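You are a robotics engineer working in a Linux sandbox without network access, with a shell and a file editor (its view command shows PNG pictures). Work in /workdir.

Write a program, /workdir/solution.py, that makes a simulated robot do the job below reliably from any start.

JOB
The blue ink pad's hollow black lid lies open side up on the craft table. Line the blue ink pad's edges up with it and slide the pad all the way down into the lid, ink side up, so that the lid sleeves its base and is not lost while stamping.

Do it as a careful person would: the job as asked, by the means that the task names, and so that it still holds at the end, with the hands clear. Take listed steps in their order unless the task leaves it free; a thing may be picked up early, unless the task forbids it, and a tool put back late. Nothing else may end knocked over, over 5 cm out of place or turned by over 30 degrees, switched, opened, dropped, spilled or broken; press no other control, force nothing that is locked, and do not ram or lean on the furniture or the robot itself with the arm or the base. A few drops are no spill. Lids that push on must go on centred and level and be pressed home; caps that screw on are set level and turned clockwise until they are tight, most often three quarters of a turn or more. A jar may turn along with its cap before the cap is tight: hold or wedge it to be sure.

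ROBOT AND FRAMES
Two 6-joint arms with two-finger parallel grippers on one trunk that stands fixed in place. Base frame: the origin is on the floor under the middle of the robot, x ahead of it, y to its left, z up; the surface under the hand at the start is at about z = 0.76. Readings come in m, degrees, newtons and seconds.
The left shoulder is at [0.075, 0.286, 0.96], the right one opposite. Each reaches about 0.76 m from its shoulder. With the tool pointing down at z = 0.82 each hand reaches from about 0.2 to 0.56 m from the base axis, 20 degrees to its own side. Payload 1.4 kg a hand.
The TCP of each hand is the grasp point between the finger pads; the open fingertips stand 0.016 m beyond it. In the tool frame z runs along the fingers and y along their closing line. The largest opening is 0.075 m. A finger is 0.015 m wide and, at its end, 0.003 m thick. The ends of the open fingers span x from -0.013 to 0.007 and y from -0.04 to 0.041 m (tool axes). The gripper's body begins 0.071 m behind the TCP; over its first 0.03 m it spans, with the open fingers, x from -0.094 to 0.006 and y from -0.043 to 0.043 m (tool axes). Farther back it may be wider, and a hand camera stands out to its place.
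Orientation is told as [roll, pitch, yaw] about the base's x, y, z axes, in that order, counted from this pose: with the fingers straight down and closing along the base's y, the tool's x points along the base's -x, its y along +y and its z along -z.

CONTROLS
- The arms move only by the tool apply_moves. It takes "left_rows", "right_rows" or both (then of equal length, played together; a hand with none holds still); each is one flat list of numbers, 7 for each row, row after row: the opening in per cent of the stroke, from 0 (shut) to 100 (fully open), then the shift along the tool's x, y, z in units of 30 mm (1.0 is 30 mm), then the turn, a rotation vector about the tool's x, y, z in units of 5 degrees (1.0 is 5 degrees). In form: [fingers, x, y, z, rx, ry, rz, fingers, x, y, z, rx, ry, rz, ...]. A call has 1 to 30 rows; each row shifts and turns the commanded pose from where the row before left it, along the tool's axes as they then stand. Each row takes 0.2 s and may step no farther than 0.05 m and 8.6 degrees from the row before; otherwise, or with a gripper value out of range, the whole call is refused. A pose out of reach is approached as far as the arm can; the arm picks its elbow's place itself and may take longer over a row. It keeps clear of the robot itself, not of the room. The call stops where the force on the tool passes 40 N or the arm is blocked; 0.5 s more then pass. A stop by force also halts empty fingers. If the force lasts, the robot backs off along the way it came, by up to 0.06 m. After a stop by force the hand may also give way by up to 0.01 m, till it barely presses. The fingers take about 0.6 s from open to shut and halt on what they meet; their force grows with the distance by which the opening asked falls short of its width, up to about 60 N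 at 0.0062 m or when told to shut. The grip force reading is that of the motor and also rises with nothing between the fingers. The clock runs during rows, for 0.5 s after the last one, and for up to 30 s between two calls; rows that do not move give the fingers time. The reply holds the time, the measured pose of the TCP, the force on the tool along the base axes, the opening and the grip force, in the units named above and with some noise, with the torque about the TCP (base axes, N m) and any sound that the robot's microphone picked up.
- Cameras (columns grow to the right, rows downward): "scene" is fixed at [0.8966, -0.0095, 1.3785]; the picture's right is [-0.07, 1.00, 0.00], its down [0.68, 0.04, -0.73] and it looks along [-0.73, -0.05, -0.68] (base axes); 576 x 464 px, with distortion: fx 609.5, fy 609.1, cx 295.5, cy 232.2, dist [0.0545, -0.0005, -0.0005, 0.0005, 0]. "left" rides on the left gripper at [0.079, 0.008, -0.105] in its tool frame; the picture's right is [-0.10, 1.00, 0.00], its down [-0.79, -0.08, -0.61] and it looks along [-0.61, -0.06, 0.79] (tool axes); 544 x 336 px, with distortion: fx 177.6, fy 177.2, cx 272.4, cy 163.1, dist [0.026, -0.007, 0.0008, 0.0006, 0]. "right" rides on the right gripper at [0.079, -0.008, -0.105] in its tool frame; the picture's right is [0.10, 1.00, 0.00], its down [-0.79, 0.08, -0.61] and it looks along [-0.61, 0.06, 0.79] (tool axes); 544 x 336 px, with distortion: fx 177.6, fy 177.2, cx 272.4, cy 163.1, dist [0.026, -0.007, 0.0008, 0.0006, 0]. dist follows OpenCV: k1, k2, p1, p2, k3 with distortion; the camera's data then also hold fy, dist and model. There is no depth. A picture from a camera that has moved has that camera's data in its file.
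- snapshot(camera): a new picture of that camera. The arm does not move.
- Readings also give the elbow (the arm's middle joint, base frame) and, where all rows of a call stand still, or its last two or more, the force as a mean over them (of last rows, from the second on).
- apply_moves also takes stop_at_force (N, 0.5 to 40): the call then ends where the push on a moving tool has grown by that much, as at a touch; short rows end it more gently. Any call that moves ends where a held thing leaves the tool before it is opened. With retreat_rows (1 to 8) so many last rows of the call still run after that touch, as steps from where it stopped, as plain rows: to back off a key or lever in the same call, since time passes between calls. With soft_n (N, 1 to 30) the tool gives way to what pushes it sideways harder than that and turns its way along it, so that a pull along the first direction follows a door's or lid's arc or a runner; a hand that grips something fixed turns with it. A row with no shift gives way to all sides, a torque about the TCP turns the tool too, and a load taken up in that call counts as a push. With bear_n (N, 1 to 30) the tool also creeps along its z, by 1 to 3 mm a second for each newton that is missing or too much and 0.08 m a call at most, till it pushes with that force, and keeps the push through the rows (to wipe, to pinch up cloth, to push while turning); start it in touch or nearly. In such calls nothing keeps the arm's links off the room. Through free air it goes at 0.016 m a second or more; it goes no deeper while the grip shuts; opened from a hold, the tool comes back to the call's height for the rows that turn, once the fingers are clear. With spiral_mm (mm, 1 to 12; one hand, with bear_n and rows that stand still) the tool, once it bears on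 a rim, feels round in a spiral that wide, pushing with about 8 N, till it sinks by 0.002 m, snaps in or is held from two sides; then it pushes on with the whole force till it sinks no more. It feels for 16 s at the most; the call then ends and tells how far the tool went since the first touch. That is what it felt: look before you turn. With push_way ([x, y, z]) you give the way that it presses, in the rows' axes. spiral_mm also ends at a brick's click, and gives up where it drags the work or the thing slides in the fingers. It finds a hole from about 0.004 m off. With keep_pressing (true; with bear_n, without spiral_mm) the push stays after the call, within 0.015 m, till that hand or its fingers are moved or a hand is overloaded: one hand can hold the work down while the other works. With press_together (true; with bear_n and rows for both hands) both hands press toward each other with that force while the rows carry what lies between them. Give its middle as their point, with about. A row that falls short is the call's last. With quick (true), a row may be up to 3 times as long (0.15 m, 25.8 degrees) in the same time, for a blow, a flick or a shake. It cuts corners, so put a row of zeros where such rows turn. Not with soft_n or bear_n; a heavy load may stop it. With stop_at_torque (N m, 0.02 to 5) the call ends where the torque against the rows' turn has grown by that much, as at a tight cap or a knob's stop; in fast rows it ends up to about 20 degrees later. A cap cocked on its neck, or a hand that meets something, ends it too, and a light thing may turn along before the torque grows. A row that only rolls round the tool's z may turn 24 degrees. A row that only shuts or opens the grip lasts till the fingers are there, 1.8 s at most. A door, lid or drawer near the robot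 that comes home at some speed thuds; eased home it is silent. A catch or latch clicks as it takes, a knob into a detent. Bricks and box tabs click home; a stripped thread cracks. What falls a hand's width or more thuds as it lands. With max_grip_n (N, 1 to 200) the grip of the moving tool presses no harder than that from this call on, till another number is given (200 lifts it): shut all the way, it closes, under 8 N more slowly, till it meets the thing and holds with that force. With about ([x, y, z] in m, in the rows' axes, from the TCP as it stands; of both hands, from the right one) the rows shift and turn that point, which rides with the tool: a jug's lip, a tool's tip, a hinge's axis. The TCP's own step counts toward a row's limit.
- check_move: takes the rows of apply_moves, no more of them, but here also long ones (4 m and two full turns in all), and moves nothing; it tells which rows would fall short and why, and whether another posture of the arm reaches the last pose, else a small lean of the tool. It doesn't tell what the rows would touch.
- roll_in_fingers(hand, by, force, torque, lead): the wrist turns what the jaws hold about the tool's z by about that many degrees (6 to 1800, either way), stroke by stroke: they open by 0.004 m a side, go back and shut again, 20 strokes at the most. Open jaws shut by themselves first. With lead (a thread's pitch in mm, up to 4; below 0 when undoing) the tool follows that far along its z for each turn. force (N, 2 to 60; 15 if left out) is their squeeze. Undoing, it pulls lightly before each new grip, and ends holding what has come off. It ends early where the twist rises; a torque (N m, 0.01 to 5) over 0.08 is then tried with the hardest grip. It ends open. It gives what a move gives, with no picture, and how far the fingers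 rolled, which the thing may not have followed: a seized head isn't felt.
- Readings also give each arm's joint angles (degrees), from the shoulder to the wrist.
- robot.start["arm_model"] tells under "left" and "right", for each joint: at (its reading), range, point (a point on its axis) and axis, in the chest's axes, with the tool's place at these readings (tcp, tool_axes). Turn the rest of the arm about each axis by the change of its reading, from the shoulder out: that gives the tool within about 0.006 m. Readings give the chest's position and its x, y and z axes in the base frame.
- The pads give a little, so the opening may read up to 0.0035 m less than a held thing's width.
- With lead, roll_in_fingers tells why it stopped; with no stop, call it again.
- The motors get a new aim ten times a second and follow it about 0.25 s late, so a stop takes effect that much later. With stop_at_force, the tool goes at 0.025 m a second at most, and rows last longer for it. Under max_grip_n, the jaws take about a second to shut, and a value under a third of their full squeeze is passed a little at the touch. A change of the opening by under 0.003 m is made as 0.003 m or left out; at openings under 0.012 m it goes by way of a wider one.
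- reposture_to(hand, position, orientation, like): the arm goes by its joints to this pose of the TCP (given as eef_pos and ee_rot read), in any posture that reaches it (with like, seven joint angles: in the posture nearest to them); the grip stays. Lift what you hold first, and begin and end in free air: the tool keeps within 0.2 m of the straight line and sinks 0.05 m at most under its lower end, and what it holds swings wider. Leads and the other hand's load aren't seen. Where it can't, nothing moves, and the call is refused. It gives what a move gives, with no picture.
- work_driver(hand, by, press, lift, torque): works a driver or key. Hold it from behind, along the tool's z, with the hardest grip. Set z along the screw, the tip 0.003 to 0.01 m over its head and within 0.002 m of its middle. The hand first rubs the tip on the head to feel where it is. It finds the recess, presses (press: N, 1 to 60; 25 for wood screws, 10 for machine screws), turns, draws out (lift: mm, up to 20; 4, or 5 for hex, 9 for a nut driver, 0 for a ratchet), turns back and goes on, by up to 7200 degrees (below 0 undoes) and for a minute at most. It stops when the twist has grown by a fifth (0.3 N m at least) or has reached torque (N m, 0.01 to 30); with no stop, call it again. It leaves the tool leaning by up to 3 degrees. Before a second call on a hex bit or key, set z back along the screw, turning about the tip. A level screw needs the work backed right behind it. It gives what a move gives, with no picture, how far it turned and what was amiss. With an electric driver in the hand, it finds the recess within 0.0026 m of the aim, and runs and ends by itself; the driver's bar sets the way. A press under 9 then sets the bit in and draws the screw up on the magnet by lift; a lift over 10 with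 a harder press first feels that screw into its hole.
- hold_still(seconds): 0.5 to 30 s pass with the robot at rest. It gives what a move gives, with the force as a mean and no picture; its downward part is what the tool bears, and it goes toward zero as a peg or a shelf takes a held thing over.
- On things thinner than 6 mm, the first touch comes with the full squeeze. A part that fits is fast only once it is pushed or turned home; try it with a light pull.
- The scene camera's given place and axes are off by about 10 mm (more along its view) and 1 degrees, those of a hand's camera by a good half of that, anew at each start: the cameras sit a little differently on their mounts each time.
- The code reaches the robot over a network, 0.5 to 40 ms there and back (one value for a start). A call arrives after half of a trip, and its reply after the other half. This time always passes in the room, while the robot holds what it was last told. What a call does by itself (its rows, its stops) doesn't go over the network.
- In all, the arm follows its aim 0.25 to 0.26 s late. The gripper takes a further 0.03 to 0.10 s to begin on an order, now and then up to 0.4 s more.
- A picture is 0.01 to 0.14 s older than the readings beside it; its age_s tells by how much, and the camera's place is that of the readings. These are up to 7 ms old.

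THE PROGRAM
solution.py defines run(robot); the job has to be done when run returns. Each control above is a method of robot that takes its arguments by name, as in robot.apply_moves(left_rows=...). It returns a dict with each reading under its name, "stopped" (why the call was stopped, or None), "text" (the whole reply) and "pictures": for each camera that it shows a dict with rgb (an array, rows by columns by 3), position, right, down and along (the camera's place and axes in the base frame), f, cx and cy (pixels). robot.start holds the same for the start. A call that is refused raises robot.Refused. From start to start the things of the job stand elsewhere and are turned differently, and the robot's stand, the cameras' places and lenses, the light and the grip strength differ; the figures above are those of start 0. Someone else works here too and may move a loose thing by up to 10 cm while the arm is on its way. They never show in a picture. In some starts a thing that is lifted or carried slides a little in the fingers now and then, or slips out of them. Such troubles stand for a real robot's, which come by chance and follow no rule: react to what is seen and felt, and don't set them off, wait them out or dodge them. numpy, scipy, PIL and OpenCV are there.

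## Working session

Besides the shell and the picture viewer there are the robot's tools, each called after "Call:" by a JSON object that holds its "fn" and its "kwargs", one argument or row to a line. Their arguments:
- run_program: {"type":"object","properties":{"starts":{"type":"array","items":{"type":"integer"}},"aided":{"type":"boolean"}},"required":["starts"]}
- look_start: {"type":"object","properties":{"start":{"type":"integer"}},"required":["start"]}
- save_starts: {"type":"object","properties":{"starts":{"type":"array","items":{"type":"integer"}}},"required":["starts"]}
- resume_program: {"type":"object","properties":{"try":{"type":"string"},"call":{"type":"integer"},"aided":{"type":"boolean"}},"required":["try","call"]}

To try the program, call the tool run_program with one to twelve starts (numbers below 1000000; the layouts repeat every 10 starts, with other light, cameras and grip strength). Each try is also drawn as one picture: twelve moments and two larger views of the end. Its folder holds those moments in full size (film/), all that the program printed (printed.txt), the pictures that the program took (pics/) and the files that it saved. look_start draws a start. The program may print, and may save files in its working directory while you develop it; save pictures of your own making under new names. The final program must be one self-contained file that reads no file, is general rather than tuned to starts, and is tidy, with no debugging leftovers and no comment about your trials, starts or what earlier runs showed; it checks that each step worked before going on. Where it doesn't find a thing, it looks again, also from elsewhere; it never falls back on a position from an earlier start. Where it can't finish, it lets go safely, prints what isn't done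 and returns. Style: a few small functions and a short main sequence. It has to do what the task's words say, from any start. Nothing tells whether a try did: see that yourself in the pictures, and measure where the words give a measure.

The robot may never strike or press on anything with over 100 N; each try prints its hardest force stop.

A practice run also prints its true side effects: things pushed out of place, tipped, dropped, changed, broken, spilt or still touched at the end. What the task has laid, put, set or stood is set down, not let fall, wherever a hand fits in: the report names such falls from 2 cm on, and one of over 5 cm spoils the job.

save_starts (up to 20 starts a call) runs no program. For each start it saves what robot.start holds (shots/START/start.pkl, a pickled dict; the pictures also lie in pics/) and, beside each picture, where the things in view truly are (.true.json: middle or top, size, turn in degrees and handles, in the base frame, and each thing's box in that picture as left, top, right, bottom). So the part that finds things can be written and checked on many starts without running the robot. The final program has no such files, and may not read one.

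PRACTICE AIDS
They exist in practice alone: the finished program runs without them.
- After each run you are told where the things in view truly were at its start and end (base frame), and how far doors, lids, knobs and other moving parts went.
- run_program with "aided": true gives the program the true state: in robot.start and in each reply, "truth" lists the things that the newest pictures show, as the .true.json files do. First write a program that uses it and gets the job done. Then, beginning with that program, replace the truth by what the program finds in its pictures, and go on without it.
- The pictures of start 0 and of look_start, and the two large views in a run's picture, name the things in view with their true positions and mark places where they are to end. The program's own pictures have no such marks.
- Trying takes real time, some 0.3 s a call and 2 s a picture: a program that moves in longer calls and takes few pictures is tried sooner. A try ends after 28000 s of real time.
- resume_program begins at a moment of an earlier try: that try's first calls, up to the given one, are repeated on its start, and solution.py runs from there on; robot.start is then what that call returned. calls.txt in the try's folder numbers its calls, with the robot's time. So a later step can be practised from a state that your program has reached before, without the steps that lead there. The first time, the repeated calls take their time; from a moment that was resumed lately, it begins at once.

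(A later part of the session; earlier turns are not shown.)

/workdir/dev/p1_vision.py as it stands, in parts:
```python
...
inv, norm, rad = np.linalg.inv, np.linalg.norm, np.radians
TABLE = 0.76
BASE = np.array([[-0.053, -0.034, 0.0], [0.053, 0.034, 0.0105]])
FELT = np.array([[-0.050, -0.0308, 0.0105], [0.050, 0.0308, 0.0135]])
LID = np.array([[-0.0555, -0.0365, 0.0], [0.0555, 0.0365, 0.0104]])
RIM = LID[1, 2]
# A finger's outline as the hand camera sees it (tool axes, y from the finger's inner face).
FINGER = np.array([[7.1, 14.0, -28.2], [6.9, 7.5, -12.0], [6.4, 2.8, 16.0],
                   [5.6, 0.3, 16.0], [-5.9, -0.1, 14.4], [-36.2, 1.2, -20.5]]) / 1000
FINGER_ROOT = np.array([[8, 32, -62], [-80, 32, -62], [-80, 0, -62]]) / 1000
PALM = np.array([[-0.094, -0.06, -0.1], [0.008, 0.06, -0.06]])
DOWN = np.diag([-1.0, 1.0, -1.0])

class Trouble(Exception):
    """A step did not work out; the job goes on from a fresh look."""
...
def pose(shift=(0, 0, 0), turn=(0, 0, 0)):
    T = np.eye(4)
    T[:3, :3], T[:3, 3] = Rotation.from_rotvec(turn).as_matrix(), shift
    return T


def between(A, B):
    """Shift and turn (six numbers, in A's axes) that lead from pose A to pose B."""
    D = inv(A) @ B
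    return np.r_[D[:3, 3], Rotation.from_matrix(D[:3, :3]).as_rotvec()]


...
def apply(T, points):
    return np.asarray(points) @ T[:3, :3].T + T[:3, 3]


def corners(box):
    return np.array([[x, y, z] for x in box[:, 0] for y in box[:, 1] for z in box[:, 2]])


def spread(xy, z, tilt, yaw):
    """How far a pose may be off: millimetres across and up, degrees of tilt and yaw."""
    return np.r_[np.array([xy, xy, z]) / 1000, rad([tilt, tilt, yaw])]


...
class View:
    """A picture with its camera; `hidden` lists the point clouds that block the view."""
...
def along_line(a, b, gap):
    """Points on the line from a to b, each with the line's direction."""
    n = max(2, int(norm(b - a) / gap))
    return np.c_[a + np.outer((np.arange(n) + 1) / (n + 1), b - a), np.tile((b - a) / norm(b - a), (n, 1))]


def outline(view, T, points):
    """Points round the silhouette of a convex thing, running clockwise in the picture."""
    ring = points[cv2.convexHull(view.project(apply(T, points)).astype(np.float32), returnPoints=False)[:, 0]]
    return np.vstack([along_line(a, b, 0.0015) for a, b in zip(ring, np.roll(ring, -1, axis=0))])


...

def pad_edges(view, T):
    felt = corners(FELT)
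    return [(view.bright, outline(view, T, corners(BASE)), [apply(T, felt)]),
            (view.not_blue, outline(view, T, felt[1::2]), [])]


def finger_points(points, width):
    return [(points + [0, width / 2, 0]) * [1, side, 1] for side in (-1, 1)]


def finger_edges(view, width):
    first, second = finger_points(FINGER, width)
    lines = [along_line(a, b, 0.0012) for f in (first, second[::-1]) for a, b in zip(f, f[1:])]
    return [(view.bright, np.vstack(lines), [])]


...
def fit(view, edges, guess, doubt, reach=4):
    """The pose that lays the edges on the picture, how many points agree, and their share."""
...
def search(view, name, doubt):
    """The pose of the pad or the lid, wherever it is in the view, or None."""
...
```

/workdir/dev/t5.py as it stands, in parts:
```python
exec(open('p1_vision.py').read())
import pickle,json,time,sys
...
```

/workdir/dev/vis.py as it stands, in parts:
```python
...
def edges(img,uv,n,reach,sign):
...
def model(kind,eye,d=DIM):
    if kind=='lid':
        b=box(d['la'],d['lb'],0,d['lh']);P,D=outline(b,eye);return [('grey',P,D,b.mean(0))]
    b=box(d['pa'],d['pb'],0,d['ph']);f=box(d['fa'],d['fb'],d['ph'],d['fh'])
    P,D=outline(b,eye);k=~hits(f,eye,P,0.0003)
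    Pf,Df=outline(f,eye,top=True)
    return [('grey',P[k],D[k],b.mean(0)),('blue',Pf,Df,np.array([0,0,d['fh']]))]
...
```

View /workdir/v.png

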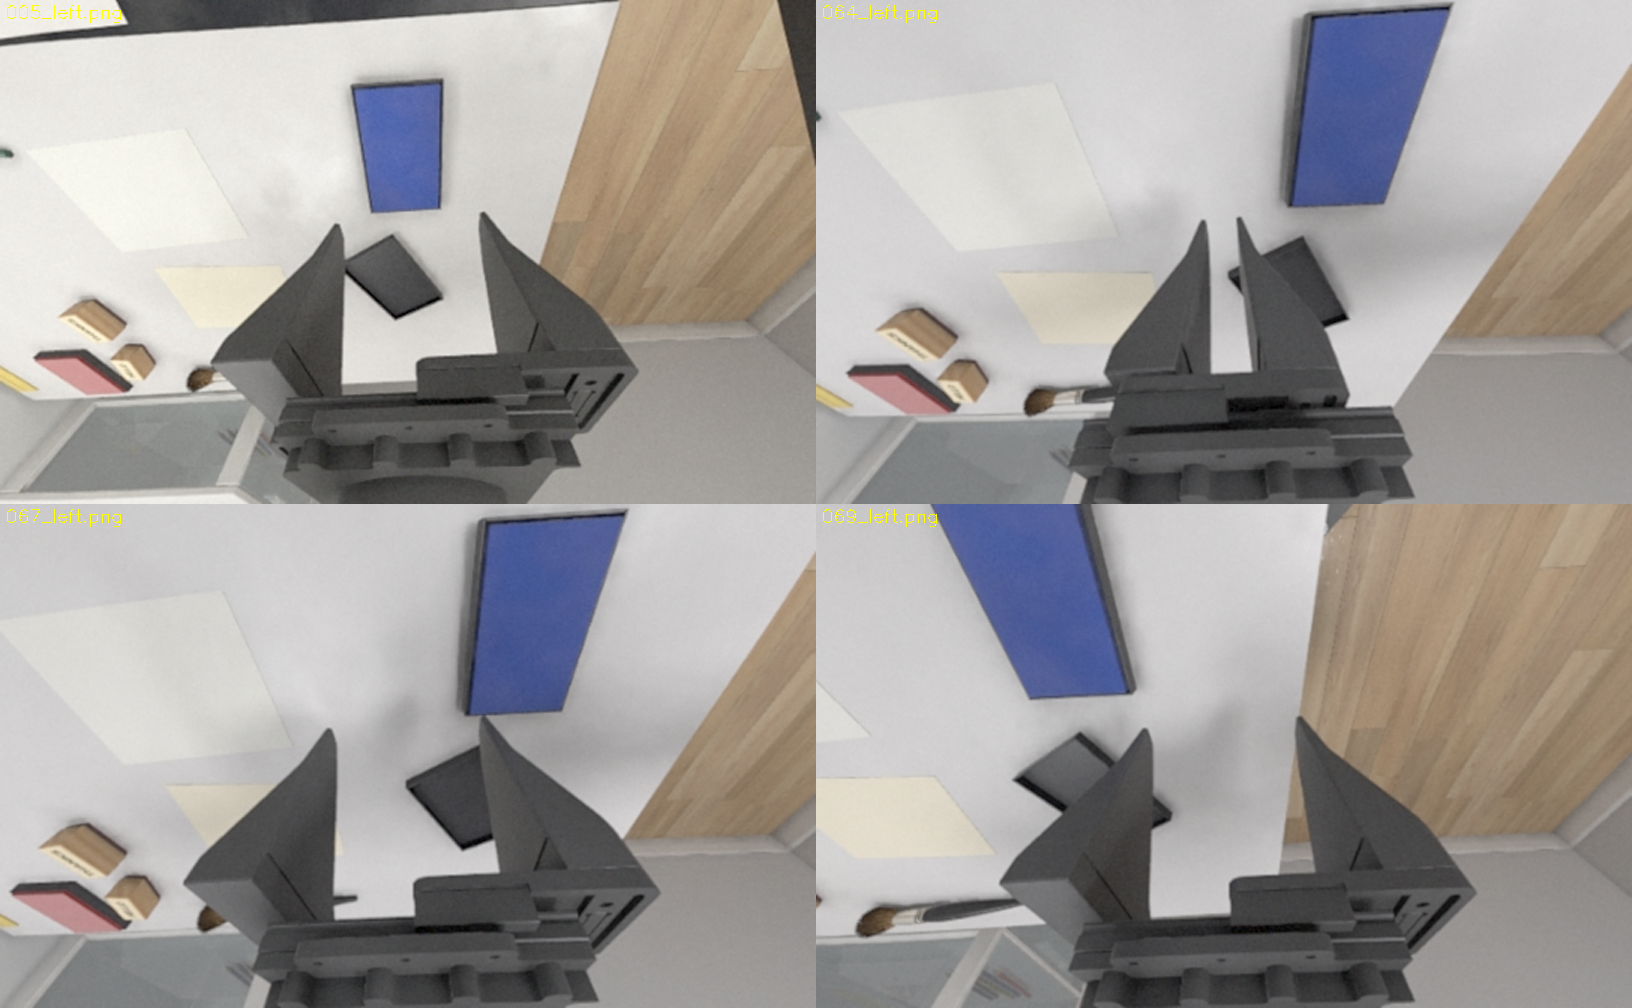

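```bash
cd /workdir/dev && python3 - <<'E'
s=open('p1_vision.py').read()
s=s.replace('''def pad_edges(view, T):
    felt = corners(FELT)
    return [(view.bright, outline(view, T, corners(BASE)), [apply(T, felt)]),
            (view.not_blue, outline(view, T, felt[1::2]), [])]
''','''def ink_edges(view, T):
    return [(view.not_blue, outline(view, T, corners(FELT)[1::2]), [])]


def pad_edges(view, T):
    return ink_edges(view, T) + [(view.bright, outline(view, T, corners(BASE)), [apply(T, corners(FELT))])]
''')
s=s.replace('''def finger_edges(view, width):
    first, second = finger_points(FINGER, width)
    lines = [along_line(a, b, 0.0012) for f in (first, second[::-1]) for a, b in zip(f, f[1:])]
    return [(view.bright, np.vstack(lines), [])]
''','''def finger_edges(view, T):
    first, second = finger_points(FINGER, STROKE)
    lines = [along_line(a, b, 0.0012) for f in (first, second[::-1]) for a, b in zip(f, f[1:])]
    return [(view.bright, np.vstack(lines), [])]
''')
s=s.replace("RIM = LID[1, 2]\n","RIM, WALL = LID[1, 2], 0.0014\nSTROKE, TIP = 0.075, 0.016\n")
open('p1_vision.py','w').write(s)
E
cat > p2_arm.py <<'E'


# ---------------------------------------------------------------- moving

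class Hand:
    """One arm with its gripper and its camera."""

    def __init__(self, robot, side):
        self.robot, self.side = robot, side
        self.model = {key: np.array(value, float) for key, value in robot.start["arm_model"][side].items()}
        self.chest = np.eye(4)
        self.chest[:3, :3], self.chest[:3, 3] = np.transpose(robot.start["chest axes"]), robot.start["chest position"]
        self.shoulder = apply(self.chest, self.model["point"][0])
        self.home = pose([0.28, np.sign(self.shoulder[1]) * 0.40, 0.98]) @ DOWN
        self.opening, self.mount = 100, np.eye(4)
        self.read(robot.start)

    def read(self, reply):
        turn = Rotation.from_euler("xyz", reply[self.side + "_ee_rot"], degrees=True).as_rotvec()
        self.tcp = pose(reply[self.side + "_eef_pos"], turn) @ DOWN
        self.joints = np.array(reply[self.side + "_joint angles"])
        self.width = reply[self.side + "_gripper_width"]

    def chain(self, joints):
        """The tool's pose at these joint angles, and its motion (in its axes) per degree of each."""
        T, axes, points = self.chest, [], []
        for axis, point, change in zip(self.model["axis"], self.model["point"], joints - self.model["at"]):
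            axes.append(T[:3, :3] @ axis)
            points.append(apply(T, point))
            turn = pose(point, axis * rad(change))
            T = T @ turn @ pose(-point)
        T = T @ pose(self.model["tcp"], Rotation.from_matrix(self.model["tool_axes"].T).as_rotvec())
        return T, rad(np.hstack([np.cross(axes, T[:3, 3] - points) @ T[:3, :3], axes @ T[:3, :3]]).T)

    def reaches(self, target, bend=BEND):
        """Whether the arm gets there with its elbow still bent and no joint at its end."""
        joints = np.array([0.0, 50, 0, 70, 60, 90, 0])
        for _ in range(12):
            T, J = self.chain(joints)
            error = between(T, target)
            if norm(error) < 1e-3:
                low, high = self.model["range"].T
                inside = abs((joints - (low + high) / 2 + 180) % 360 - 180) <= np.maximum((high - low) / 2 - 4, 1e-3)
                return inside.all() and joints[3] > bend
            change = np.linalg.lstsq(J, error, rcond=1e-6)[0]
            joints = joints + np.clip(change, -LEAP, LEAP)
        return False

    def play(self, rows, **options):
        reply = self.robot.apply_moves(**{self.side + "_rows": np.ravel(rows).tolist()}, **options)
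        self.read(reply)
        if reply["stopped"]:
            raise Trouble(f"the {self.side} arm was stopped: {reply['stopped']}")

    def shift(self, d, step):
        count = int(np.ceil(max(norm(d[:3]) / step, norm(d[3:]) / (4 * step), 1)))
        d = d / count
        rows = [[self.opening, *(d[:3] @ pose(turn=k * d[3:])[:3, :3] / 0.03), *(d[3:] / rad(5))] for k in range(count)]
        for first in range(0, count, 30):
            self.play(rows[first:first + 30])

    def go(self, target, within=0.01, step=0.02):
        """Move straight to the pose, and make up for the joints' lag till the readings are that near."""
        for _ in range(8):
            self.shift(between(self.tcp, target), step)
            error = between(self.tcp, target)
            if norm(error[:3]) < within and norm(error[3:]) < 0.005 + 3 * within:
                return
        if norm(error[:3]) > within + 0.01:
            raise Trouble(f"the {self.side} hand did not get to its place")

    def grip(self, opening):
        self.opening = opening
        self.play([[opening, 0, 0, 0, 0, 0, 0]] * 3, max_grip_n=SQUEEZE)

    def rise(self, height):
        self.go(pose([0, 0, max(0, TABLE + height - self.tcp[2, 3])]) @ self.tcp)

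    def park(self):
        if norm(between(self.tcp, self.home)[:3]) > 0.03:
            self.rise(0.1)
            self.go(self.home, within=0.03, step=0.03)

    def look(self):
        view = View(self.robot.snapshot(camera=self.side)["pictures"][self.side], self.mount)
        parts = finger_points(np.vstack([FINGER, FINGER_ROOT]), self.width) + [corners(PALM)]
        view.hidden = [apply(self.tcp, part) for part in parts]
        return view

    def calibrate(self):
        """Find out from the open fingers how the camera sits on the hand; whether that worked."""
        view = View(self.robot.snapshot(camera=self.side)["pictures"][self.side])
        fits = [fit(view, finger_edges, self.tcp, spread(5, 5, 0.6, 0.6), reach) for reach in (20, 14, 7)]
        fingers, _, share = max(fits, key=lambda result: result[2])
        if share < 0.7 or norm(between(self.tcp, fingers)[3:]) > rad(3):
            return False
        self.mount = inv(view.pose) @ self.tcp @ inv(fingers) @ view.pose
        return True
E
python3 - <<'E'
s=open('/workdir/dev/p1_vision.py').read()
s=s.replace("DOWN = np.diag([-1.0, 1.0, -1.0])","DOWN = np.diag([-1.0, 1.0, -1.0, 1.0])\nBEND, LEAP, SQUEEZE = 42, np.array([30, 20, 0, 20, 20, 20, 90]), 30")
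open('/workdir/dev/p1_vision.py','w').write(s)
E
cat > t6.py <<'E'
exec(open('p1_vision.py').read());exec(open('p2_arm.py').read())
import pickle,time,types
np.set_printoptions(suppress=True,linewidth=200)
def show(d): return f'{(d[:3]*1000).round(1)} {np.degrees(d[3:]).round(1)}'
s=pickle.load(open('../shots/0/start.pkl','rb'))
rb=types.SimpleNamespace(start=s)
H=[Hand(rb,k) for k in('left','right')]
print(show(between(H[0].tcp,H[0].chain(H[0].joints)[0])))
t0=time.time()
for lid in [(0.53,-0.021),(0.566,-0.057),(0.53,0.12),(0.53,0.05),(0.495,0.085),(0.636,0.156),(0.41,-0.113)]:
  for h in H:
    for yaw in(75,-105):
        print(lid,h.side,yaw,[t for t in range(-30,31,10) if h.reaches(pose([*lid,.785],[0,0,rad(yaw)])@DOWN@pose(turn=[0,rad(t),0]))])
print(time.time()-t0)
for i in range(20):
    s=pickle.load(open(f'../shots/{i}/start.pkl','rb'))
    rb=types.SimpleNamespace(start=s,snapshot=lambda camera:s)
    for k in('left','right'):
        h=Hand(rb,k);ok=h.calibrate();v=h.look();v.hidden=[]
        print(i,k,ok,show(between(np.eye(4),h.mount)),fit(v,finger_edges,h.tcp,spread(.1,.1,.01,.01))[1:])
E
python3 t6.py
```

```text
[-0.3 -0.2 -0.1] [ 0.  0. -0.]
(0.53, -0.021) left 75 []
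(0.53, -0.021) left -105 []
(0.53, -0.021) right 75 [-30]
(0.53, -0.021) right -105 []
(0.566, -0.057) left 75 []
(0.566, -0.057) left -105 []
(0.566, -0.057) right 75 [-30]
(0.566, -0.057) right -105 []
(0.53, 0.12) left 75 [-20, -10, 0, 10, 20, 30]
(0.53, 0.12) left -105 [-30, -20, -10, 0]
(0.53, 0.12) right 75 []
(0.53, 0.12) right -105 []
(0.53, 0.05) left 75 [20, 30]
(0.53, 0.05) left -105 []
(0.53, 0.05) right 75 []
(0.53, 0.05) right -105 []
(0.495, 0.085) left 75 [-30, -20, -10, 0, 10, 20, 30]
(0.495, 0.085) left -105 [-30, -20, -10, 0, 10]
(0.495, 0.085) right 75 [-30]
(0.495, 0.085) right -105 []
(0.636, 0.156) left 75 []
(0.636, 0.156) left -105 []
(0.636, 0.156) right 75 []
(0.636, 0.156) right -105 []
(0.41, -0.113) left 75 []
(0.41, -0.113) left -105 [-30]
(0.41, -0.113) right 75 [-30, -20, -10, 0, 10, 20]
(0.41, -0.113) right -105 []
0.5721030235290527
0 left True [-0.8 -2.2 -2. ] [ 0.1 -0.1 -0. ] (136, np.float64(0.7906976744186046))
0 right True [-3.4  1.  -5.1] [-0.4 -0.2 -0.2] (155, np.float64(0.9011627906976745))
1 left True [-4.4 -4.7  9.2] [-0.3  0.5  0.2] (137, np.float64(0.7965116279069767))
1 right False [0. 0. 0.] [0. 0. 0.] (14, np.float64(0.08139534883720931))
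2 left True [-3.4  1.5  3.1] [-0.2 -0.  -0.4] (154, np.float64(0.8953488372093024))
2 right False [0. 0. 0.] [0. 0. 0.] (10, np.float64(0.05813953488372093))
3 left True [ 2.1 -1.6 -5.6] [-0.2  0.2 -0.1] (147, np.float64(0.8546511627906976))
3 right True [ 8.1 -1.4 -2.5] [ 0.   0.2 -0.2] (134, np.float64(0.7790697674418605))
4 left True [ 8.2  3.2 -0.3] [0.1 0.5 0.3] (130, np.float64(0.7558139534883721))
4 right False [0. 0. 0.] [0. 0. 0.] (3, np.float64(0.01744186046511628))
5 left True [-2.   1.8 10.6] [ 0.  -0.3 -0.4] (144, np.float64(0.8372093023255814))
5 right True [-2.1 -8.4 -9.9] [-0.3  0.2  0.4] (122, np.float64(0.7093023255813954))
6 left True [-0.3 -0.4 -3.3] [-0.2  0.1 -0.1] (155, np.float64(0.9011627906976745))
6 right False [0. 0. 0.] [0. 0. 0.] (8, np.float64(0.046511627906976744))
7 left True [-3.   2.2 -2.7] [-0.3 -0.  -0.2] (126, np.float64(0.7325581395348837))
7 right True [-6.9 -4.7  3.2] [ 0.2  0.2 -0.4] (127, np.float64(0.7383720930232558))
8 left True [-5.6  8.5  6.3] [0.4 0.2 0.1] (145, np.float64(0.8430232558139535))
8 right True [ 2.7 -3.4 -3.5] [-0.2  0.1  0.2] (128, np.float64(0.7441860465116279))
9 left True [-2.  -0.1 -0.7] [ 0.  -0.  -0.2] (152, np.float64(0.8837209302325582))
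9 right False [0. 0. 0.] [0. 0. 0.] (10, np.float64(0.05813953488372093))
10 left True [ 1.9  1.  -9.9] [-0.1 -0.  -0.4] (156, np.float64(0.9069767441860465))
10 right False [0. 0. 0.] [0. 0. 0.] (4, np.float64(0.023255813953488372))
11 left False [0. 0. 0.] [0. 0. 0.] (22, np.float64(0.12790697674418605))
11 right False [0. 0. 0.] [0. 0. 0.] (7, np.float64(0.040697674418604654))
12 left True [-1.9  0.7 -7.6] [-0.6  0.2  0.4] (153, np.float64(0.8895348837209303))
12 right False [0. 0. 0.] [0. 0. 0.] (20, np.float64(0.11627906976744186))
13 left True [ 7.8  0.6 -6. ] [-0.3  0.3 -0.1] (137, np.float64(0.7965116279069767))
13 right True [0.5 0.1 4.9] [-0.2  0.2  0.1] (122, np.float64(0.7093023255813954))
14 left True [ 0.5 -1.6  0.6] [0.  0.1 0.1] (123, np.float64(0.7151162790697675))
14 right False [0. 0. 0.] [0. 0. 0.] (3, np.float64(0.01744186046511628))
15 left True [0.2 0.9 7.5] [ 0.3  0.2 -0.2] (153, np.float64(0.8895348837209303))
15 right True [-2.6 -0.3 12.6] [0.4 0.4 0.3] (156, np.float64(0.9069767441860465))
16 left True [ 0.8 -1.   4.6] [ 0.   0.6 -0.1] (167, np.float64(0.9709302325581395))
16 right False [0. 0. 0.] [0. 0. 0.] (23, np.float64(0.13372093023255813))
17 left True [-4.5 -6.7  2.6] [-0.1  0.6  0.5] (147, np.float64(0.8546511627906976))
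17 right True [-3.1 -3.2 -1. ] [-0.2  0.3 -0.4] (125, np.float64(0.7267441860465116))
18 left True [2.9 1.4 4.4] [-0.8  0.2  0.2] (148, np.float64(0.8604651162790697))
18 right True [-6.9 -6.8  5.3] [-0.4  0.1  0.2] (136, np.float64(0.7906976744186046))
19 left True [-1.  -0.3 -6. ] [-0.6  0.   0.2] (133, np.float64(0.7732558139534884))
19 right False [0. 0. 0.] [0. 0. 0.] (2, np.float64(0.011627906976744186))
```

```bash
cd /workdir/dev && cat > p3_job.py <<'E'


# ---------------------------------------------------------------- planning

HOLD, DIP, INSET, PITCH = 0.005, 0.0035, 0.004, rad(2.5)
HALF_TURN = pose(turn=[0, 0, np.pi])


def grasp(tilt):
    """The tool's pose in the frame of the pad, fingertips on the upper half of its base."""
    return pose([0, 0, HOLD + 0.005 * abs(np.sin(tilt))]) @ DOWN @ pose(turn=[0, tilt, 0]) @ pose([0, 0, -TIP])


def dipped(side, lean, pitch, inset, depth):
    """The pad's pose in the frame of the lid, its low corner `inset` from the walls and `depth` under the rim."""
    spot = (LID[1, :2] - WALL - inset) * [-1, side]
    return pose([*spot, RIM - depth], [-side * lean, -pitch, 0]) @ pose(BASE[1] * [1, -side, 0])


def way_in(hand, lid, tool):
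    """Which long edge goes in first, how far it leans, and how far the lid must come to be in reach."""
    side = np.sign(apply(inv(lid), hand.shoulder)[1])
    for lean in rad(np.arange(4, 25, 2)):
        if hand.reaches(lid @ dipped(side, lean, PITCH, INSET, -0.008) @ tool):
            for drag in np.arange(0.002, 0.12, 0.006):
                if hand.reaches(lid @ dipped(side, 0, 0, np.array([0, -drag]), HOLD) @ tool):
                    return side, lean, drag
            break
    return None


def cost(hand, pad, lid, tilt):
    way = hand.reaches(pad @ grasp(tilt)) and way_in(hand, lid, grasp(tilt))
    return way[2] + 0.04 * abs(tilt) if way else np.inf


def best_tilt(hand, pad, lid):
    return min((cost(hand, pad, lid, tilt), tilt) for tilt in rad(np.arange(-30, 31, 10)))


def facing(T, like):
    """The same pose of a pad or lid, with that end ahead which points more the way `like` does."""
    return T if T[:3, 0] @ like[:3, 0] > 0 else T @ HALF_TURN


def choose(hands, pad, lid):
    """The hand, the ends of pad and lid that lie ahead, and the tool's tilt that suit the job best."""
    ways = [(hand, end, facing(lid, end)) for hand in hands for end in (pad, pad @ HALF_TURN)]
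    (price, tilt), way = min(((best_tilt(*way), way) for way in ways), key=lambda choice: choice[0])
    if price == np.inf:
        raise Trouble("the pad or the lid is out of reach")
    return *way, tilt


# ---------------------------------------------------------------- the job

def track(view, edges, guess, doubt):
    """The pose of a thing that should lie near `guess`, or None."""
    for reach in (4, 10, 20):
        T, agree, share = fit(view, edges, guess, doubt, reach)
        if agree > 40 and share > 0.75:
            return T
    return None


def survey(robot, hands):
    for hand in hands:
        hand.park()
    view = View(robot.snapshot(camera="scene")["pictures"]["scene"])
    pad, lid = (search(view, name, spread(20, 10, 1, 10)) for name in ("pad", "lid"))
    if pad is None or lid is None:
        raise Trouble("the pad and the lid are not both to be seen")
    return pad, lid


def sight(hand, name, guess, doubt, view=None):
    view = view or hand.look()
    T = track(view, pad_edges if name == "pad" else lid_edges, guess, doubt)
    if T is None:
        raise Trouble(f"the {name} is no longer where it was")
    return T


def take(hand, pad, lid, tilt):
    """Grip the pad and lift it; its pose in the hand and the lid's place."""
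    hand.go(pose([0, 0, 0.07]) @ pad @ grasp(tilt))
    if not hand.calibrate():
        raise Trouble("the fingers cannot be made out")
    seen = sight(hand, "pad", pad, spread(20, 15, 4, 5))
    pad, lid = seen, seen @ inv(pad) @ lid
    tilt = best_tilt(hand, pad, lid)[1]
    for height, within in ((0.04, 0.006), (0.022, 0.003), (0.012, 0.002), (0.006, 0.0015), (0.002, 0.0012), (0, 0.001)):
        hand.go(pad @ pose([0, 0, height]) @ grasp(tilt), within, step=0.006)
        pad = sight(hand, "pad", pad, spread(3, 3, 0.7, 1))
    hand.grip(0)
    if abs(hand.width - 2 * BASE[1, 1]) > 0.004:
        raise Trouble("the fingers did not close on the pad's base")
    held = inv(hand.tcp) @ pad
    hand.go(pad @ pose([0, 0, 0.022]) @ inv(held), 0.004, step=0.006)
    return held, lid


def watch(hand, held, lid, doubt):
    """A fresh look at the pad in the hand and at the lid beside it."""
    view = hand.look()
    pad = track(view, ink_edges, hand.tcp @ held, np.r_[0.002, 0.0005, 0.001, rad([0.2, 1.5, 0.3])])
    if pad is None or hand.width < 2 * BASE[1, 1] - 0.005:
        raise Trouble("the pad slipped from the fingers")
    view.hidden += [apply(pad, np.vstack([corners(BASE), corners(FELT)]))]
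    return inv(hand.tcp) @ pad, sight(hand, "lid", lid, doubt, view)


def insert(hand, held, lid):
    side, lean, drag = way_in(hand, lid, inv(held))

    def carry(lean, pitch, inset, depth, within):
        hand.go(lid @ dipped(side, lean, pitch, np.array(inset), depth) @ inv(held), within, step=0.006)

    carry(0, 0, [INSET, -0.09], -0.016, 0.004)
    held, lid = watch(hand, held, lid, spread(15, 8, 2, 4))
    side, lean, drag = way_in(hand, lid, inv(held))
    for across, height, within in ((-0.055, 0.012, 0.003), (-0.025, 0.009, 0.002), (-0.008, 0.006, 0.002), (INSET, 0.003, 0.0015)):
        carry(lean, PITCH, [INSET, across], -height, within)
        held, lid = watch(hand, held, lid, spread(2, 1, 0.3, 0.7))
    for depth in (0.0005, DIP):
        carry(lean, PITCH, [INSET, INSET], depth, 0.001)
        held, lid = watch(hand, held, lid, spread(1, 0.5, 0.2, 0.5))
    for part in np.linspace(0, 1, 3 + int(drag / 0.002))[1:]:
        carry(lean, PITCH, INSET - part * (INSET + np.array([0.001, drag - 0.001])), DIP, 0.0015)
    hand.look()
    for part in np.linspace(0, 1, 4 + int(lean / rad(2)))[1:]:
        carry(lean * (1 - part), PITCH * (1 - part), [-0.001 - 0.001 * part, 0.001 - drag - 0.001 * part], DIP + part * (HOLD - DIP), 0.0015)
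    hand.look()
    hand.grip(100)
    hand.look()
    hand.rise(0.06)
    hand.look()


def run(robot):
    hands = [Hand(robot, side) for side in ("left", "right")]
    try:
        hand, pad, lid, tilt = choose(hands, *survey(robot, hands))
        insert(hand, *take(hand, pad, lid, tilt))
    except Trouble as trouble:
        print(trouble)
E
cat > debug.py <<'E'


# ================================================================ DEBUG (development builds only)
import pickle, time
np.set_printoptions(suppress=True, linewidth=200)
def show(d): return f'{(d[:3]*1000).round(1)} {np.degrees(d[3:]).round(1)}'
def showT(T): return show(between(np.eye(4), T))
DBG = dict(n=0, fits=[], hand=None)
class Spy:
    def __init__(s, robot): s.robot, s.start, s.Refused, s.n = robot, robot.start, robot.Refused, 0
    def __getattr__(s, name):
        def call(**kw):
            r = getattr(s.robot, name)(**kw); s.n += 1; DBG['n'] = s.n
            if name == 'snapshot':
                t = {t['name']: t for t in r.get('truth', [])}
                print(f'  #{s.n} snap {kw["camera"]}', *[f'{k}: {t[k]["centre"]} yaw {t[k]["yaw"]} tilt {t[k]["tilt"]} z {t[k]["foot_top_z"]}' for k in ('ink pad', 'ink pad lid') if k in t])
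            else:
                DBG['r'] = r
                for k in r:
                    if 'reach' in k or 'sound' in k or 'hear' in k: print('  !!', k, r[k])
            return r
        return call
_fit, _go, _grip, _run, _way_in = fit, Hand.go, Hand.grip, run, way_in
def fit(view, edges, guess, doubt, reach=4):
    T, a, s = _fit(view, edges, guess, doubt, reach)
    print(f'    fit {edges.__name__} r{reach} n {a} share {s:.2f} moved {show(between(guess, T))}')
    DBG['fits'].append(dict(n=DBG['n'], picture=view.picture, pose=view.pose, hidden=list(view.hidden), edges=edges.__name__, guess=guess, T=T, doubt=doubt, reach=reach, agree=a, share=s))
    return T, a, s
def go(self, target, *a, **k):
    n = DBG['n']
    try: _go(self, target, *a, **k)
    finally:
        r = DBG['r']
        print(f'#{DBG["n"]} t {r["time"]} go {self.side} {target[:3,3].round(4)} x{DBG["n"]-n} err {show(between(target, self.tcp))} F {r[self.side+"_force"]} w {self.width} elbow {self.joints[3]}')
def grip(self, o):
    _grip(self, o); print('grip', o, self.width, DBG['r'][self.side + '_finger_force'])
Hand.go, Hand.grip = go, grip
def run(robot):
    try: _run(Spy(robot))
    finally: pickle.dump(DBG['fits'], open('fits.pkl', 'wb'))
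E
cat > build.sh <<'E'
#!/bin/bash
cd /workdir/dev
if [ "$1" = final ]; then cat p1_vision.py p2_arm.py p3_job.py > ../solution.py; else cat p1_vision.py p2_arm.py p3_job.py debug.py $1 > ../solution.py; fi
python3 -c "import ast;ast.parse(open('../solution.py').read())"
E
chmod +x build.sh; ./build.sh
cat > t7.py <<'E'
for f in('p1_vision.py','p2_arm.py','p3_job.py'):exec(open(f).read())
import pickle,time,types
s=pickle.load(open('../shots/0/start.pkl','rb'))
rb=types.SimpleNamespace(start=s)
H=[Hand(rb,k) for k in('left','right')]
for lid in [(0.53,-0.021),(0.566,-0.057),(0.53,0.12),(0.53,0.05),(0.495,0.085),(0.636,0.156)]:
    t0=time.time()
    L=pose([*lid,.76],[0,0,rad(75)]);P=pose([lid[0]-.12,lid[1]-.092,.76],[0,0,rad(45)])
    h,p,l,t=choose(H,P,L);w=way_in(h,l,grasp(t))
    print(lid,h.side,p[:2,0].round(2),np.degrees(t),w[0],np.degrees(w[1]),w[2],time.time()-t0)
E
python3 t7.py
```

```text
(0.53, -0.021) right [0.71 0.71] -20.0 1.0 4.0 0.002 0.20898842811584473
(0.566, -0.057) right [0.71 0.71] -29.999999999999996 1.0 4.0 0.002 0.23866891860961914
(0.53, 0.12) left [0.71 0.71] 0.0 1.0 4.0 0.002 0.2136094570159912
(0.53, 0.05) left [0.71 0.71] 0.0 1.0 4.0 0.008 0.3910665512084961
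(0.495, 0.085) left [0.71 0.71] 0.0 1.0 4.0 0.002 0.225022554397583
(0.636, 0.156) left [-0.71 -0.71] 0.0 -1.0 20.0 0.08 0.6652171611785889
```

Call:
{"fn": "run_program", "kwargs": {
  "starts": [26,20],
  "aided": true
}}

```text
start 26: the program ran to its end; ended at 59 s after 69 calls; force stops 0; side effects: none; picture: runs/005_start26/film.png
truly, at the start (base frame, m): ink pad middle [0.375, -0.007, 0.767], turned -135.0 degrees; ink pad lid middle [0.495, 0.085, 0.765], turned -105.0 degrees; fine paint brush middle [0.457, -0.282, 0.763], turned -41.0 degrees; practice card middle [0.566, -0.155, 0.76], turned -131.0 degrees; thin paint brush middle [0.465, -0.302, 0.764], turned -38.0 degrees; medium paint brush middle [0.485, -0.295, 0.765], turned -45.0 degrees; thick paint brush middle [0.458, -0.321, 0.766], turned -30.0 degrees; narrow brush towel middle [0.488, -0.306, 0.76], its own corners [[0.433, -0.198, 0.76], [0.378, -0.255, 0.76], [0.543, -0.414, 0.762], [0.598, -0.357, 0.761]], 100% lying open; flat greeting card middle [0.651, -0.042, 0.76], turned -138.0 degrees; bottom-edge tape strip middle [0.325, -0.424, 0.764], turned -121.0 degrees; left-edge tape strip middle [0.414, -0.414, 0.764], turned 149.0 degrees; white wax crayon middle [0.382, -0.446, 0.768], turned 48.0 degrees; watercolour card middle [0.384, -0.46, 0.764], turned -121.0 degrees; small craft mat middle [0.385, -0.462, 0.762], turned -121.0 degrees; large craft mat middle [0.375, -0.464, 0.761], turned -133.0 degrees; sketching pencil middle [0.644, -0.318, 0.763], turned -53.0 degrees
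truly, at the end (base frame, m): ink pad middle [0.492, 0.083, 0.768], turned -105.0 degrees; ink pad lid middle [0.492, 0.083, 0.765], turned -105.0 degrees; flat greeting card middle [0.651, -0.042, 0.76], turned -138.0 degrees; bottom-edge tape strip middle [0.325, -0.424, 0.764], turned -121.0 degrees; white wax crayon middle [0.382, -0.446, 0.768], turned 48.0 degrees; large craft mat middle [0.375, -0.464, 0.761], turned -133.0 degrees; watercolour card middle [0.384, -0.46, 0.764], turned -121.0 degrees; small craft mat middle [0.385, -0.462, 0.762], turned -121.0 degrees; right-edge tape strip middle [0.357, -0.508, 0.764], turned 149.0 degrees; left-edge tape strip middle [0.414, -0.414, 0.764], turned 149.0 degrees; practice card middle [0.566, -0.155, 0.76], turned -131.0 degrees; crimson paint pan middle [0.205, -0.535, 0.766], turned -146.0 degrees; dark violet paint pan middle [0.188, -0.546, 0.766], turned -146.0 degrees; teal paint pan middle [0.224, -0.564, 0.766], turned -146.0 degrees; mixing flap middle [0.139, -0.522, 0.771], turned to 180.0 degrees (shut 0.0, open 180.0); ochre paint pan middle [0.207, -0.575, 0.766], turned -146.0 degrees
truly, parts that move: mixing flap turns from 0 (shut) to 180 (open) degrees: 180 at the start, 180 to 180 on the way, 180 at the end
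[-0.1 -0.1 -0. ] F [-2.3, 0.8, -1.1] w 0.0672 elbow 73.5
  #47 snap left ink pad: [0.498, 0.087, 0.779] yaw -105.0 tilt 5 z [0.768, 0.791] ink pad lid: [0.495, 0.085, 0.765] yaw -105.0 tilt 0 z [0.76, 0.77]
    fit ink_edges r4 n 180 share 0.88 moved [-0.1  0.  -0.2] [ 0. -0. -0.]
    fit lid_edges r4 n 106 share 0.97 moved [-0.9  0.4  0.1] [-0.   0.  -0.1]
#48 t 45.9 go left [0.4961 0.0796 0.7937] x1 err [-0.8 -0.5  0.2] [ 0.3 -0.1  0.1] F [-6.7, 2.0, -0.9] w 0.0672 elbow 73.8
  #49 snap left ink pad: [0.498, 0.087, 0.778] yaw -105.0 tilt 5 z [0.766, 0.789] ink pad lid: [0.495, 0.085, 0.765] yaw -105.0 tilt 0 z [0.76, 0.771]
    fit ink_edges r4 n 183 share 0.89 moved [0.  0.  0.1] [ 0.   0.  -0.1]
    fit lid_edges r4 n 103 share 1.00 moved [ 0.3 -0.   0. ] [-0.  0.  0.]
#51 t 47.4 go left [0.4941 0.0788 0.7935] x2 err [-0.6 -1.  -0.1] [ 0.  -0.1  0. ] F [-2.0, 0.6, -0.6] w 0.0672 elbow 73.9
#55 t 50.4 go left [0.4921 0.0777 0.7934] x4 err [ 0.7  0.7 -0.9] [ 0.   0.3 -0. ] F [-2.5, 0.9, 0.3] w 0.0672 elbow 75.4
#56 t 51.1 go left [0.49   0.0766 0.7933] x1 err [-0.5 -1.  -0.9] [-0.1  0.1 -0. ] F [-7.3, 3.1, 0.4] w 0.0672 elbow 75.1
  #57 snap left ink pad: [0.493, 0.085, 0.779] yaw -105.0 tilt 4 z [0.767, 0.79] ink pad lid: [0.492, 0.085, 0.765] yaw -105.0 tilt 0 z [0.76, 0.77]
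#58 t 51.9 go left [0.4902 0.0766 0.7921] x1 err [-0.7 -0.3  0.7] [ 0.2 -0.1 -0.2] F [-9.6, 2.6, -0.1] w 0.0672 elbow 74.7
#60 t 53.3 go left [0.4904 0.0766 0.7909] x2 err [ 0.9 -0.  -0.2] [ 0.1  0.2 -0. ] F [-4.9, 2.0, -0.3] w 0.0672 elbow 73.3
#61 t 54.1 go left [0.4905 0.0766 0.7897] x1 err [ 0.5 -0.1 -0.9] [-0.3  0.3 -0. ] F [-7.9, 2.5, 0.8] w 0.0672 elbow 71.0
#62 t 54.8 go left [0.4907 0.0766 0.7885] x1 err [0.  0.1 0.4] [-0.  -0.   0.4] F [-10.7, 3.5, 0.6] w 0.0672 elbow 69.9
#63 t 55.5 go left [0.4908 0.0766 0.7872] x1 err [-0.  -0.1 -0.6] [ 0.2 -0.2  0.2] F [-6.1, 2.4, 0.6] w 0.0672 elbow 68.9
  #64 snap left ink pad: [0.492, 0.083, 0.772] yaw -105.0 tilt 0 z [0.765, 0.78] ink pad lid: [0.492, 0.083, 0.765] yaw -105.0 tilt 0 z [0.76, 0.77]
grip 100 0.075 0.0
  #66 snap left ink pad: [0.492, 0.083, 0.768] yaw -105.0 tilt 0 z [0.761, 0.775] ink pad lid: [0.492, 0.083, 0.765] yaw -105.0 tilt 0 z [0.76, 0.77]
#68 t 58.9 go left [0.4907 0.0758 0.82  ] x2 err [-0.  -1.  -3.9] [ 0.2  0.1 -0.2] F [-5.0, 2.6, -2.2] w 0.075 elbow 65.7
  #69 snap left ink pad: [0.492, 0.083, 0.768] yaw -105.0 tilt 0 z [0.761, 0.775] ink pad lid: [0.492, 0.083, 0.765] yaw -105.0 tilt 0 z [0.76, 0.77]

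start 20: the program ran to its end; ended at 41 s after 42 calls; force stops 0; side effects: blue pad is still touched; picture: runs/005_start20/film.png
truly, at the start (base frame, m): ink pad middle [0.41, -0.113, 0.767], turned -135.0 degrees; ink pad lid middle [0.53, -0.021, 0.765], turned -105.0 degrees; fine paint brush middle [0.492, -0.388, 0.763], turned -41.0 degrees; thin paint brush middle [0.5, -0.408, 0.764], turned -38.0 degrees; medium paint brush middle [0.52, -0.401, 0.765], turned -45.0 degrees; thick paint brush middle [0.494, -0.427, 0.766], turned -30.0 degrees; narrow brush towel middle [0.523, -0.412, 0.76], its own corners [[0.468, -0.304, 0.76], [0.413, -0.362, 0.76], [0.578, -0.52, 0.762], [0.633, -0.463, 0.761]], 100% lying open; practice card middle [0.601, -0.262, 0.76], turned -131.0 degrees; bottom-edge tape strip middle [0.36, -0.53, 0.764], turned -121.0 degrees
truly, at the end (base frame, m): ink pad middle [0.436, 0.006, 0.791], turned -105.0 degrees; ink pad lid middle [0.53, -0.021, 0.765], turned -105.0 degrees; flat greeting card middle [0.686, -0.148, 0.76], turned -138.0 degrees; practice card middle [0.601, -0.262, 0.76], turned -131.0 degrees; fine paint brush middle [0.492, -0.388, 0.763], turned -41.0 degrees; soft dusting brush middle [0.814, -0.064, 0.77], turned -43.0 degrees; medium paint brush middle [0.52, -0.401, 0.765], turned -45.0 degrees; thin paint brush middle [0.5, -0.408, 0.764], turned -38.0 degrees; narrow brush towel middle [0.523, -0.412, 0.76], its own corners [[0.468, -0.304, 0.76], [0.413, -0.362, 0.76], [0.578, -0.52, 0.762], [0.633, -0.463, 0.761]], 100% lying open; thick paint brush middle [0.494, -0.427, 0.766], turned -30.0 degrees
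truly, parts that move: mixing flap turns from 0 (shut) to 180 (open) degrees: 180 at the start, 180 to 180 on the way, 180 at the end
0.407  -0.1174  0.8023] x1 err [-0.9  0.2 -1. ] [-0.   0.2 -0.1] F [-2.7, -1.0, 2.2] w 0.075 elbow 109.7
  #13 snap right ink pad: [0.41, -0.113, 0.767] yaw -135.0 tilt 0 z [0.76, 0.774] ink pad lid: [0.53, -0.021, 0.765] yaw -105.0 tilt 0 z [0.76, 0.77]
    fit pad_edges r4 n 413 share 1.00 moved [-0.6 -1.  -0.5] [ 0.1  0.1 -0.1]
#14 t 18.0 go right [ 0.4074 -0.1185  0.7918] x1 err [-0.1  1.3  0.5] [-0.3 -0.3 -0.1] F [2.4, 1.7, 0.8] w 0.075 elbow 111.0
  #15 snap right ink pad: [0.41, -0.113, 0.767] yaw -135.0 tilt 0 z [0.76, 0.774] ink pad lid: [0.53, -0.021, 0.765] yaw -105.0 tilt 0 z [0.76, 0.77]
    fit pad_edges r4 n 413 share 1.00 moved [ 0.2 -0.6  0.6] [ 0.1 -0.1 -0.1]
#22 t 23.3 go right [ 0.408  -0.1188  0.7864] x7 err [ 0.7 -0.1  1. ] [-0.   0.1  0. ] F [-0.4, 0.4, -2.2] w 0.075 elbow 111.0
  #23 snap right ink pad: [0.41, -0.113, 0.767] yaw -135.0 tilt 0 z [0.76, 0.774] ink pad lid: [0.53, -0.021, 0.765] yaw -105.0 tilt 0 z [0.76, 0.77]
    fit pad_edges r4 n 413 share 1.00 moved [0.1 0.  0.3] [-0.1 -0.   0. ]
#26 t 25.6 go right [ 0.408  -0.1187  0.7827] x3 err [-0.  -0.2 -1.2] [ 0.1 -0.1 -0.1] F [-2.5, -0.3, 0.0] w 0.075 elbow 111.4
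  #27 snap right ink pad: [0.41, -0.113, 0.767] yaw -135.0 tilt 0 z [0.76, 0.774] ink pad lid: [0.53, -0.021, 0.765] yaw -105.0 tilt 0 z [0.76, 0.77]
    fit pad_edges r4 n 413 share 1.00 moved [-0.1  0.4 -0.1] [0.  0.  0.1]
#35 t 31.7 go right [ 0.4076 -0.1184  0.7806] x8 err [0.8 0.5 0.7] [-0.   0.3 -0.1] F [-0.5, -0.1, -0.7] w 0.075 elbow 111.4
  #36 snap right ink pad: [0.41, -0.113, 0.767] yaw -135.0 tilt 0 z [0.76, 0.774] ink pad lid: [0.53, -0.021, 0.765] yaw -105.0 tilt 0 z [0.76, 0.77]
    fit pad_edges r4 n 404 share 0.99 moved [0.4 0.8 0.4] [ 0.  -0.   0.1]
grip 0 0.0671 27.9
#39 t 35.4 go right [ 0.408  -0.1182  0.802 ] x2 err [-0.1 -0.1 -0.4] [ 0.  -0.1 -0. ] F [2.3, 0.5, -2.7] w 0.0671 elbow 110.1
#41 t 41.3 go right [0.4359 0.0009 0.8042] x2 err [-0.5 -0.  -0.8] [-0.1 -0.  -0.1] F [-1.8, -2.0, 1.1] w 0.0671 elbow 78.5
  #42 snap right ink pad: [0.436, 0.006, 0.791] yaw -105.0 tilt 1 z [0.784, 0.799] ink pad lid: [0.53, -0.021, 0.765] yaw -105.0 tilt 0 z [0.76, 0.77]
    fit ink_edges r4 n 170 share 0.86 moved [-0.  -0.9  0.4] [-0.1 -0.2  0. ]
    fit lid_edges r4 n 153 share 0.63 moved [ 2.6 -8.3  1.4] [0.5 0.1 0.5]
    fit lid_edges r10 n 172 share 0.72 moved [ 2.5 -8.2  1.5] [0.5 0.2 0.5]
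    fit lid_edges r20 n 172 share 0.72 moved [ 2.5 -8.2  1.5] [0.5 0.2 0.5]
the lid is no longer where it was
```

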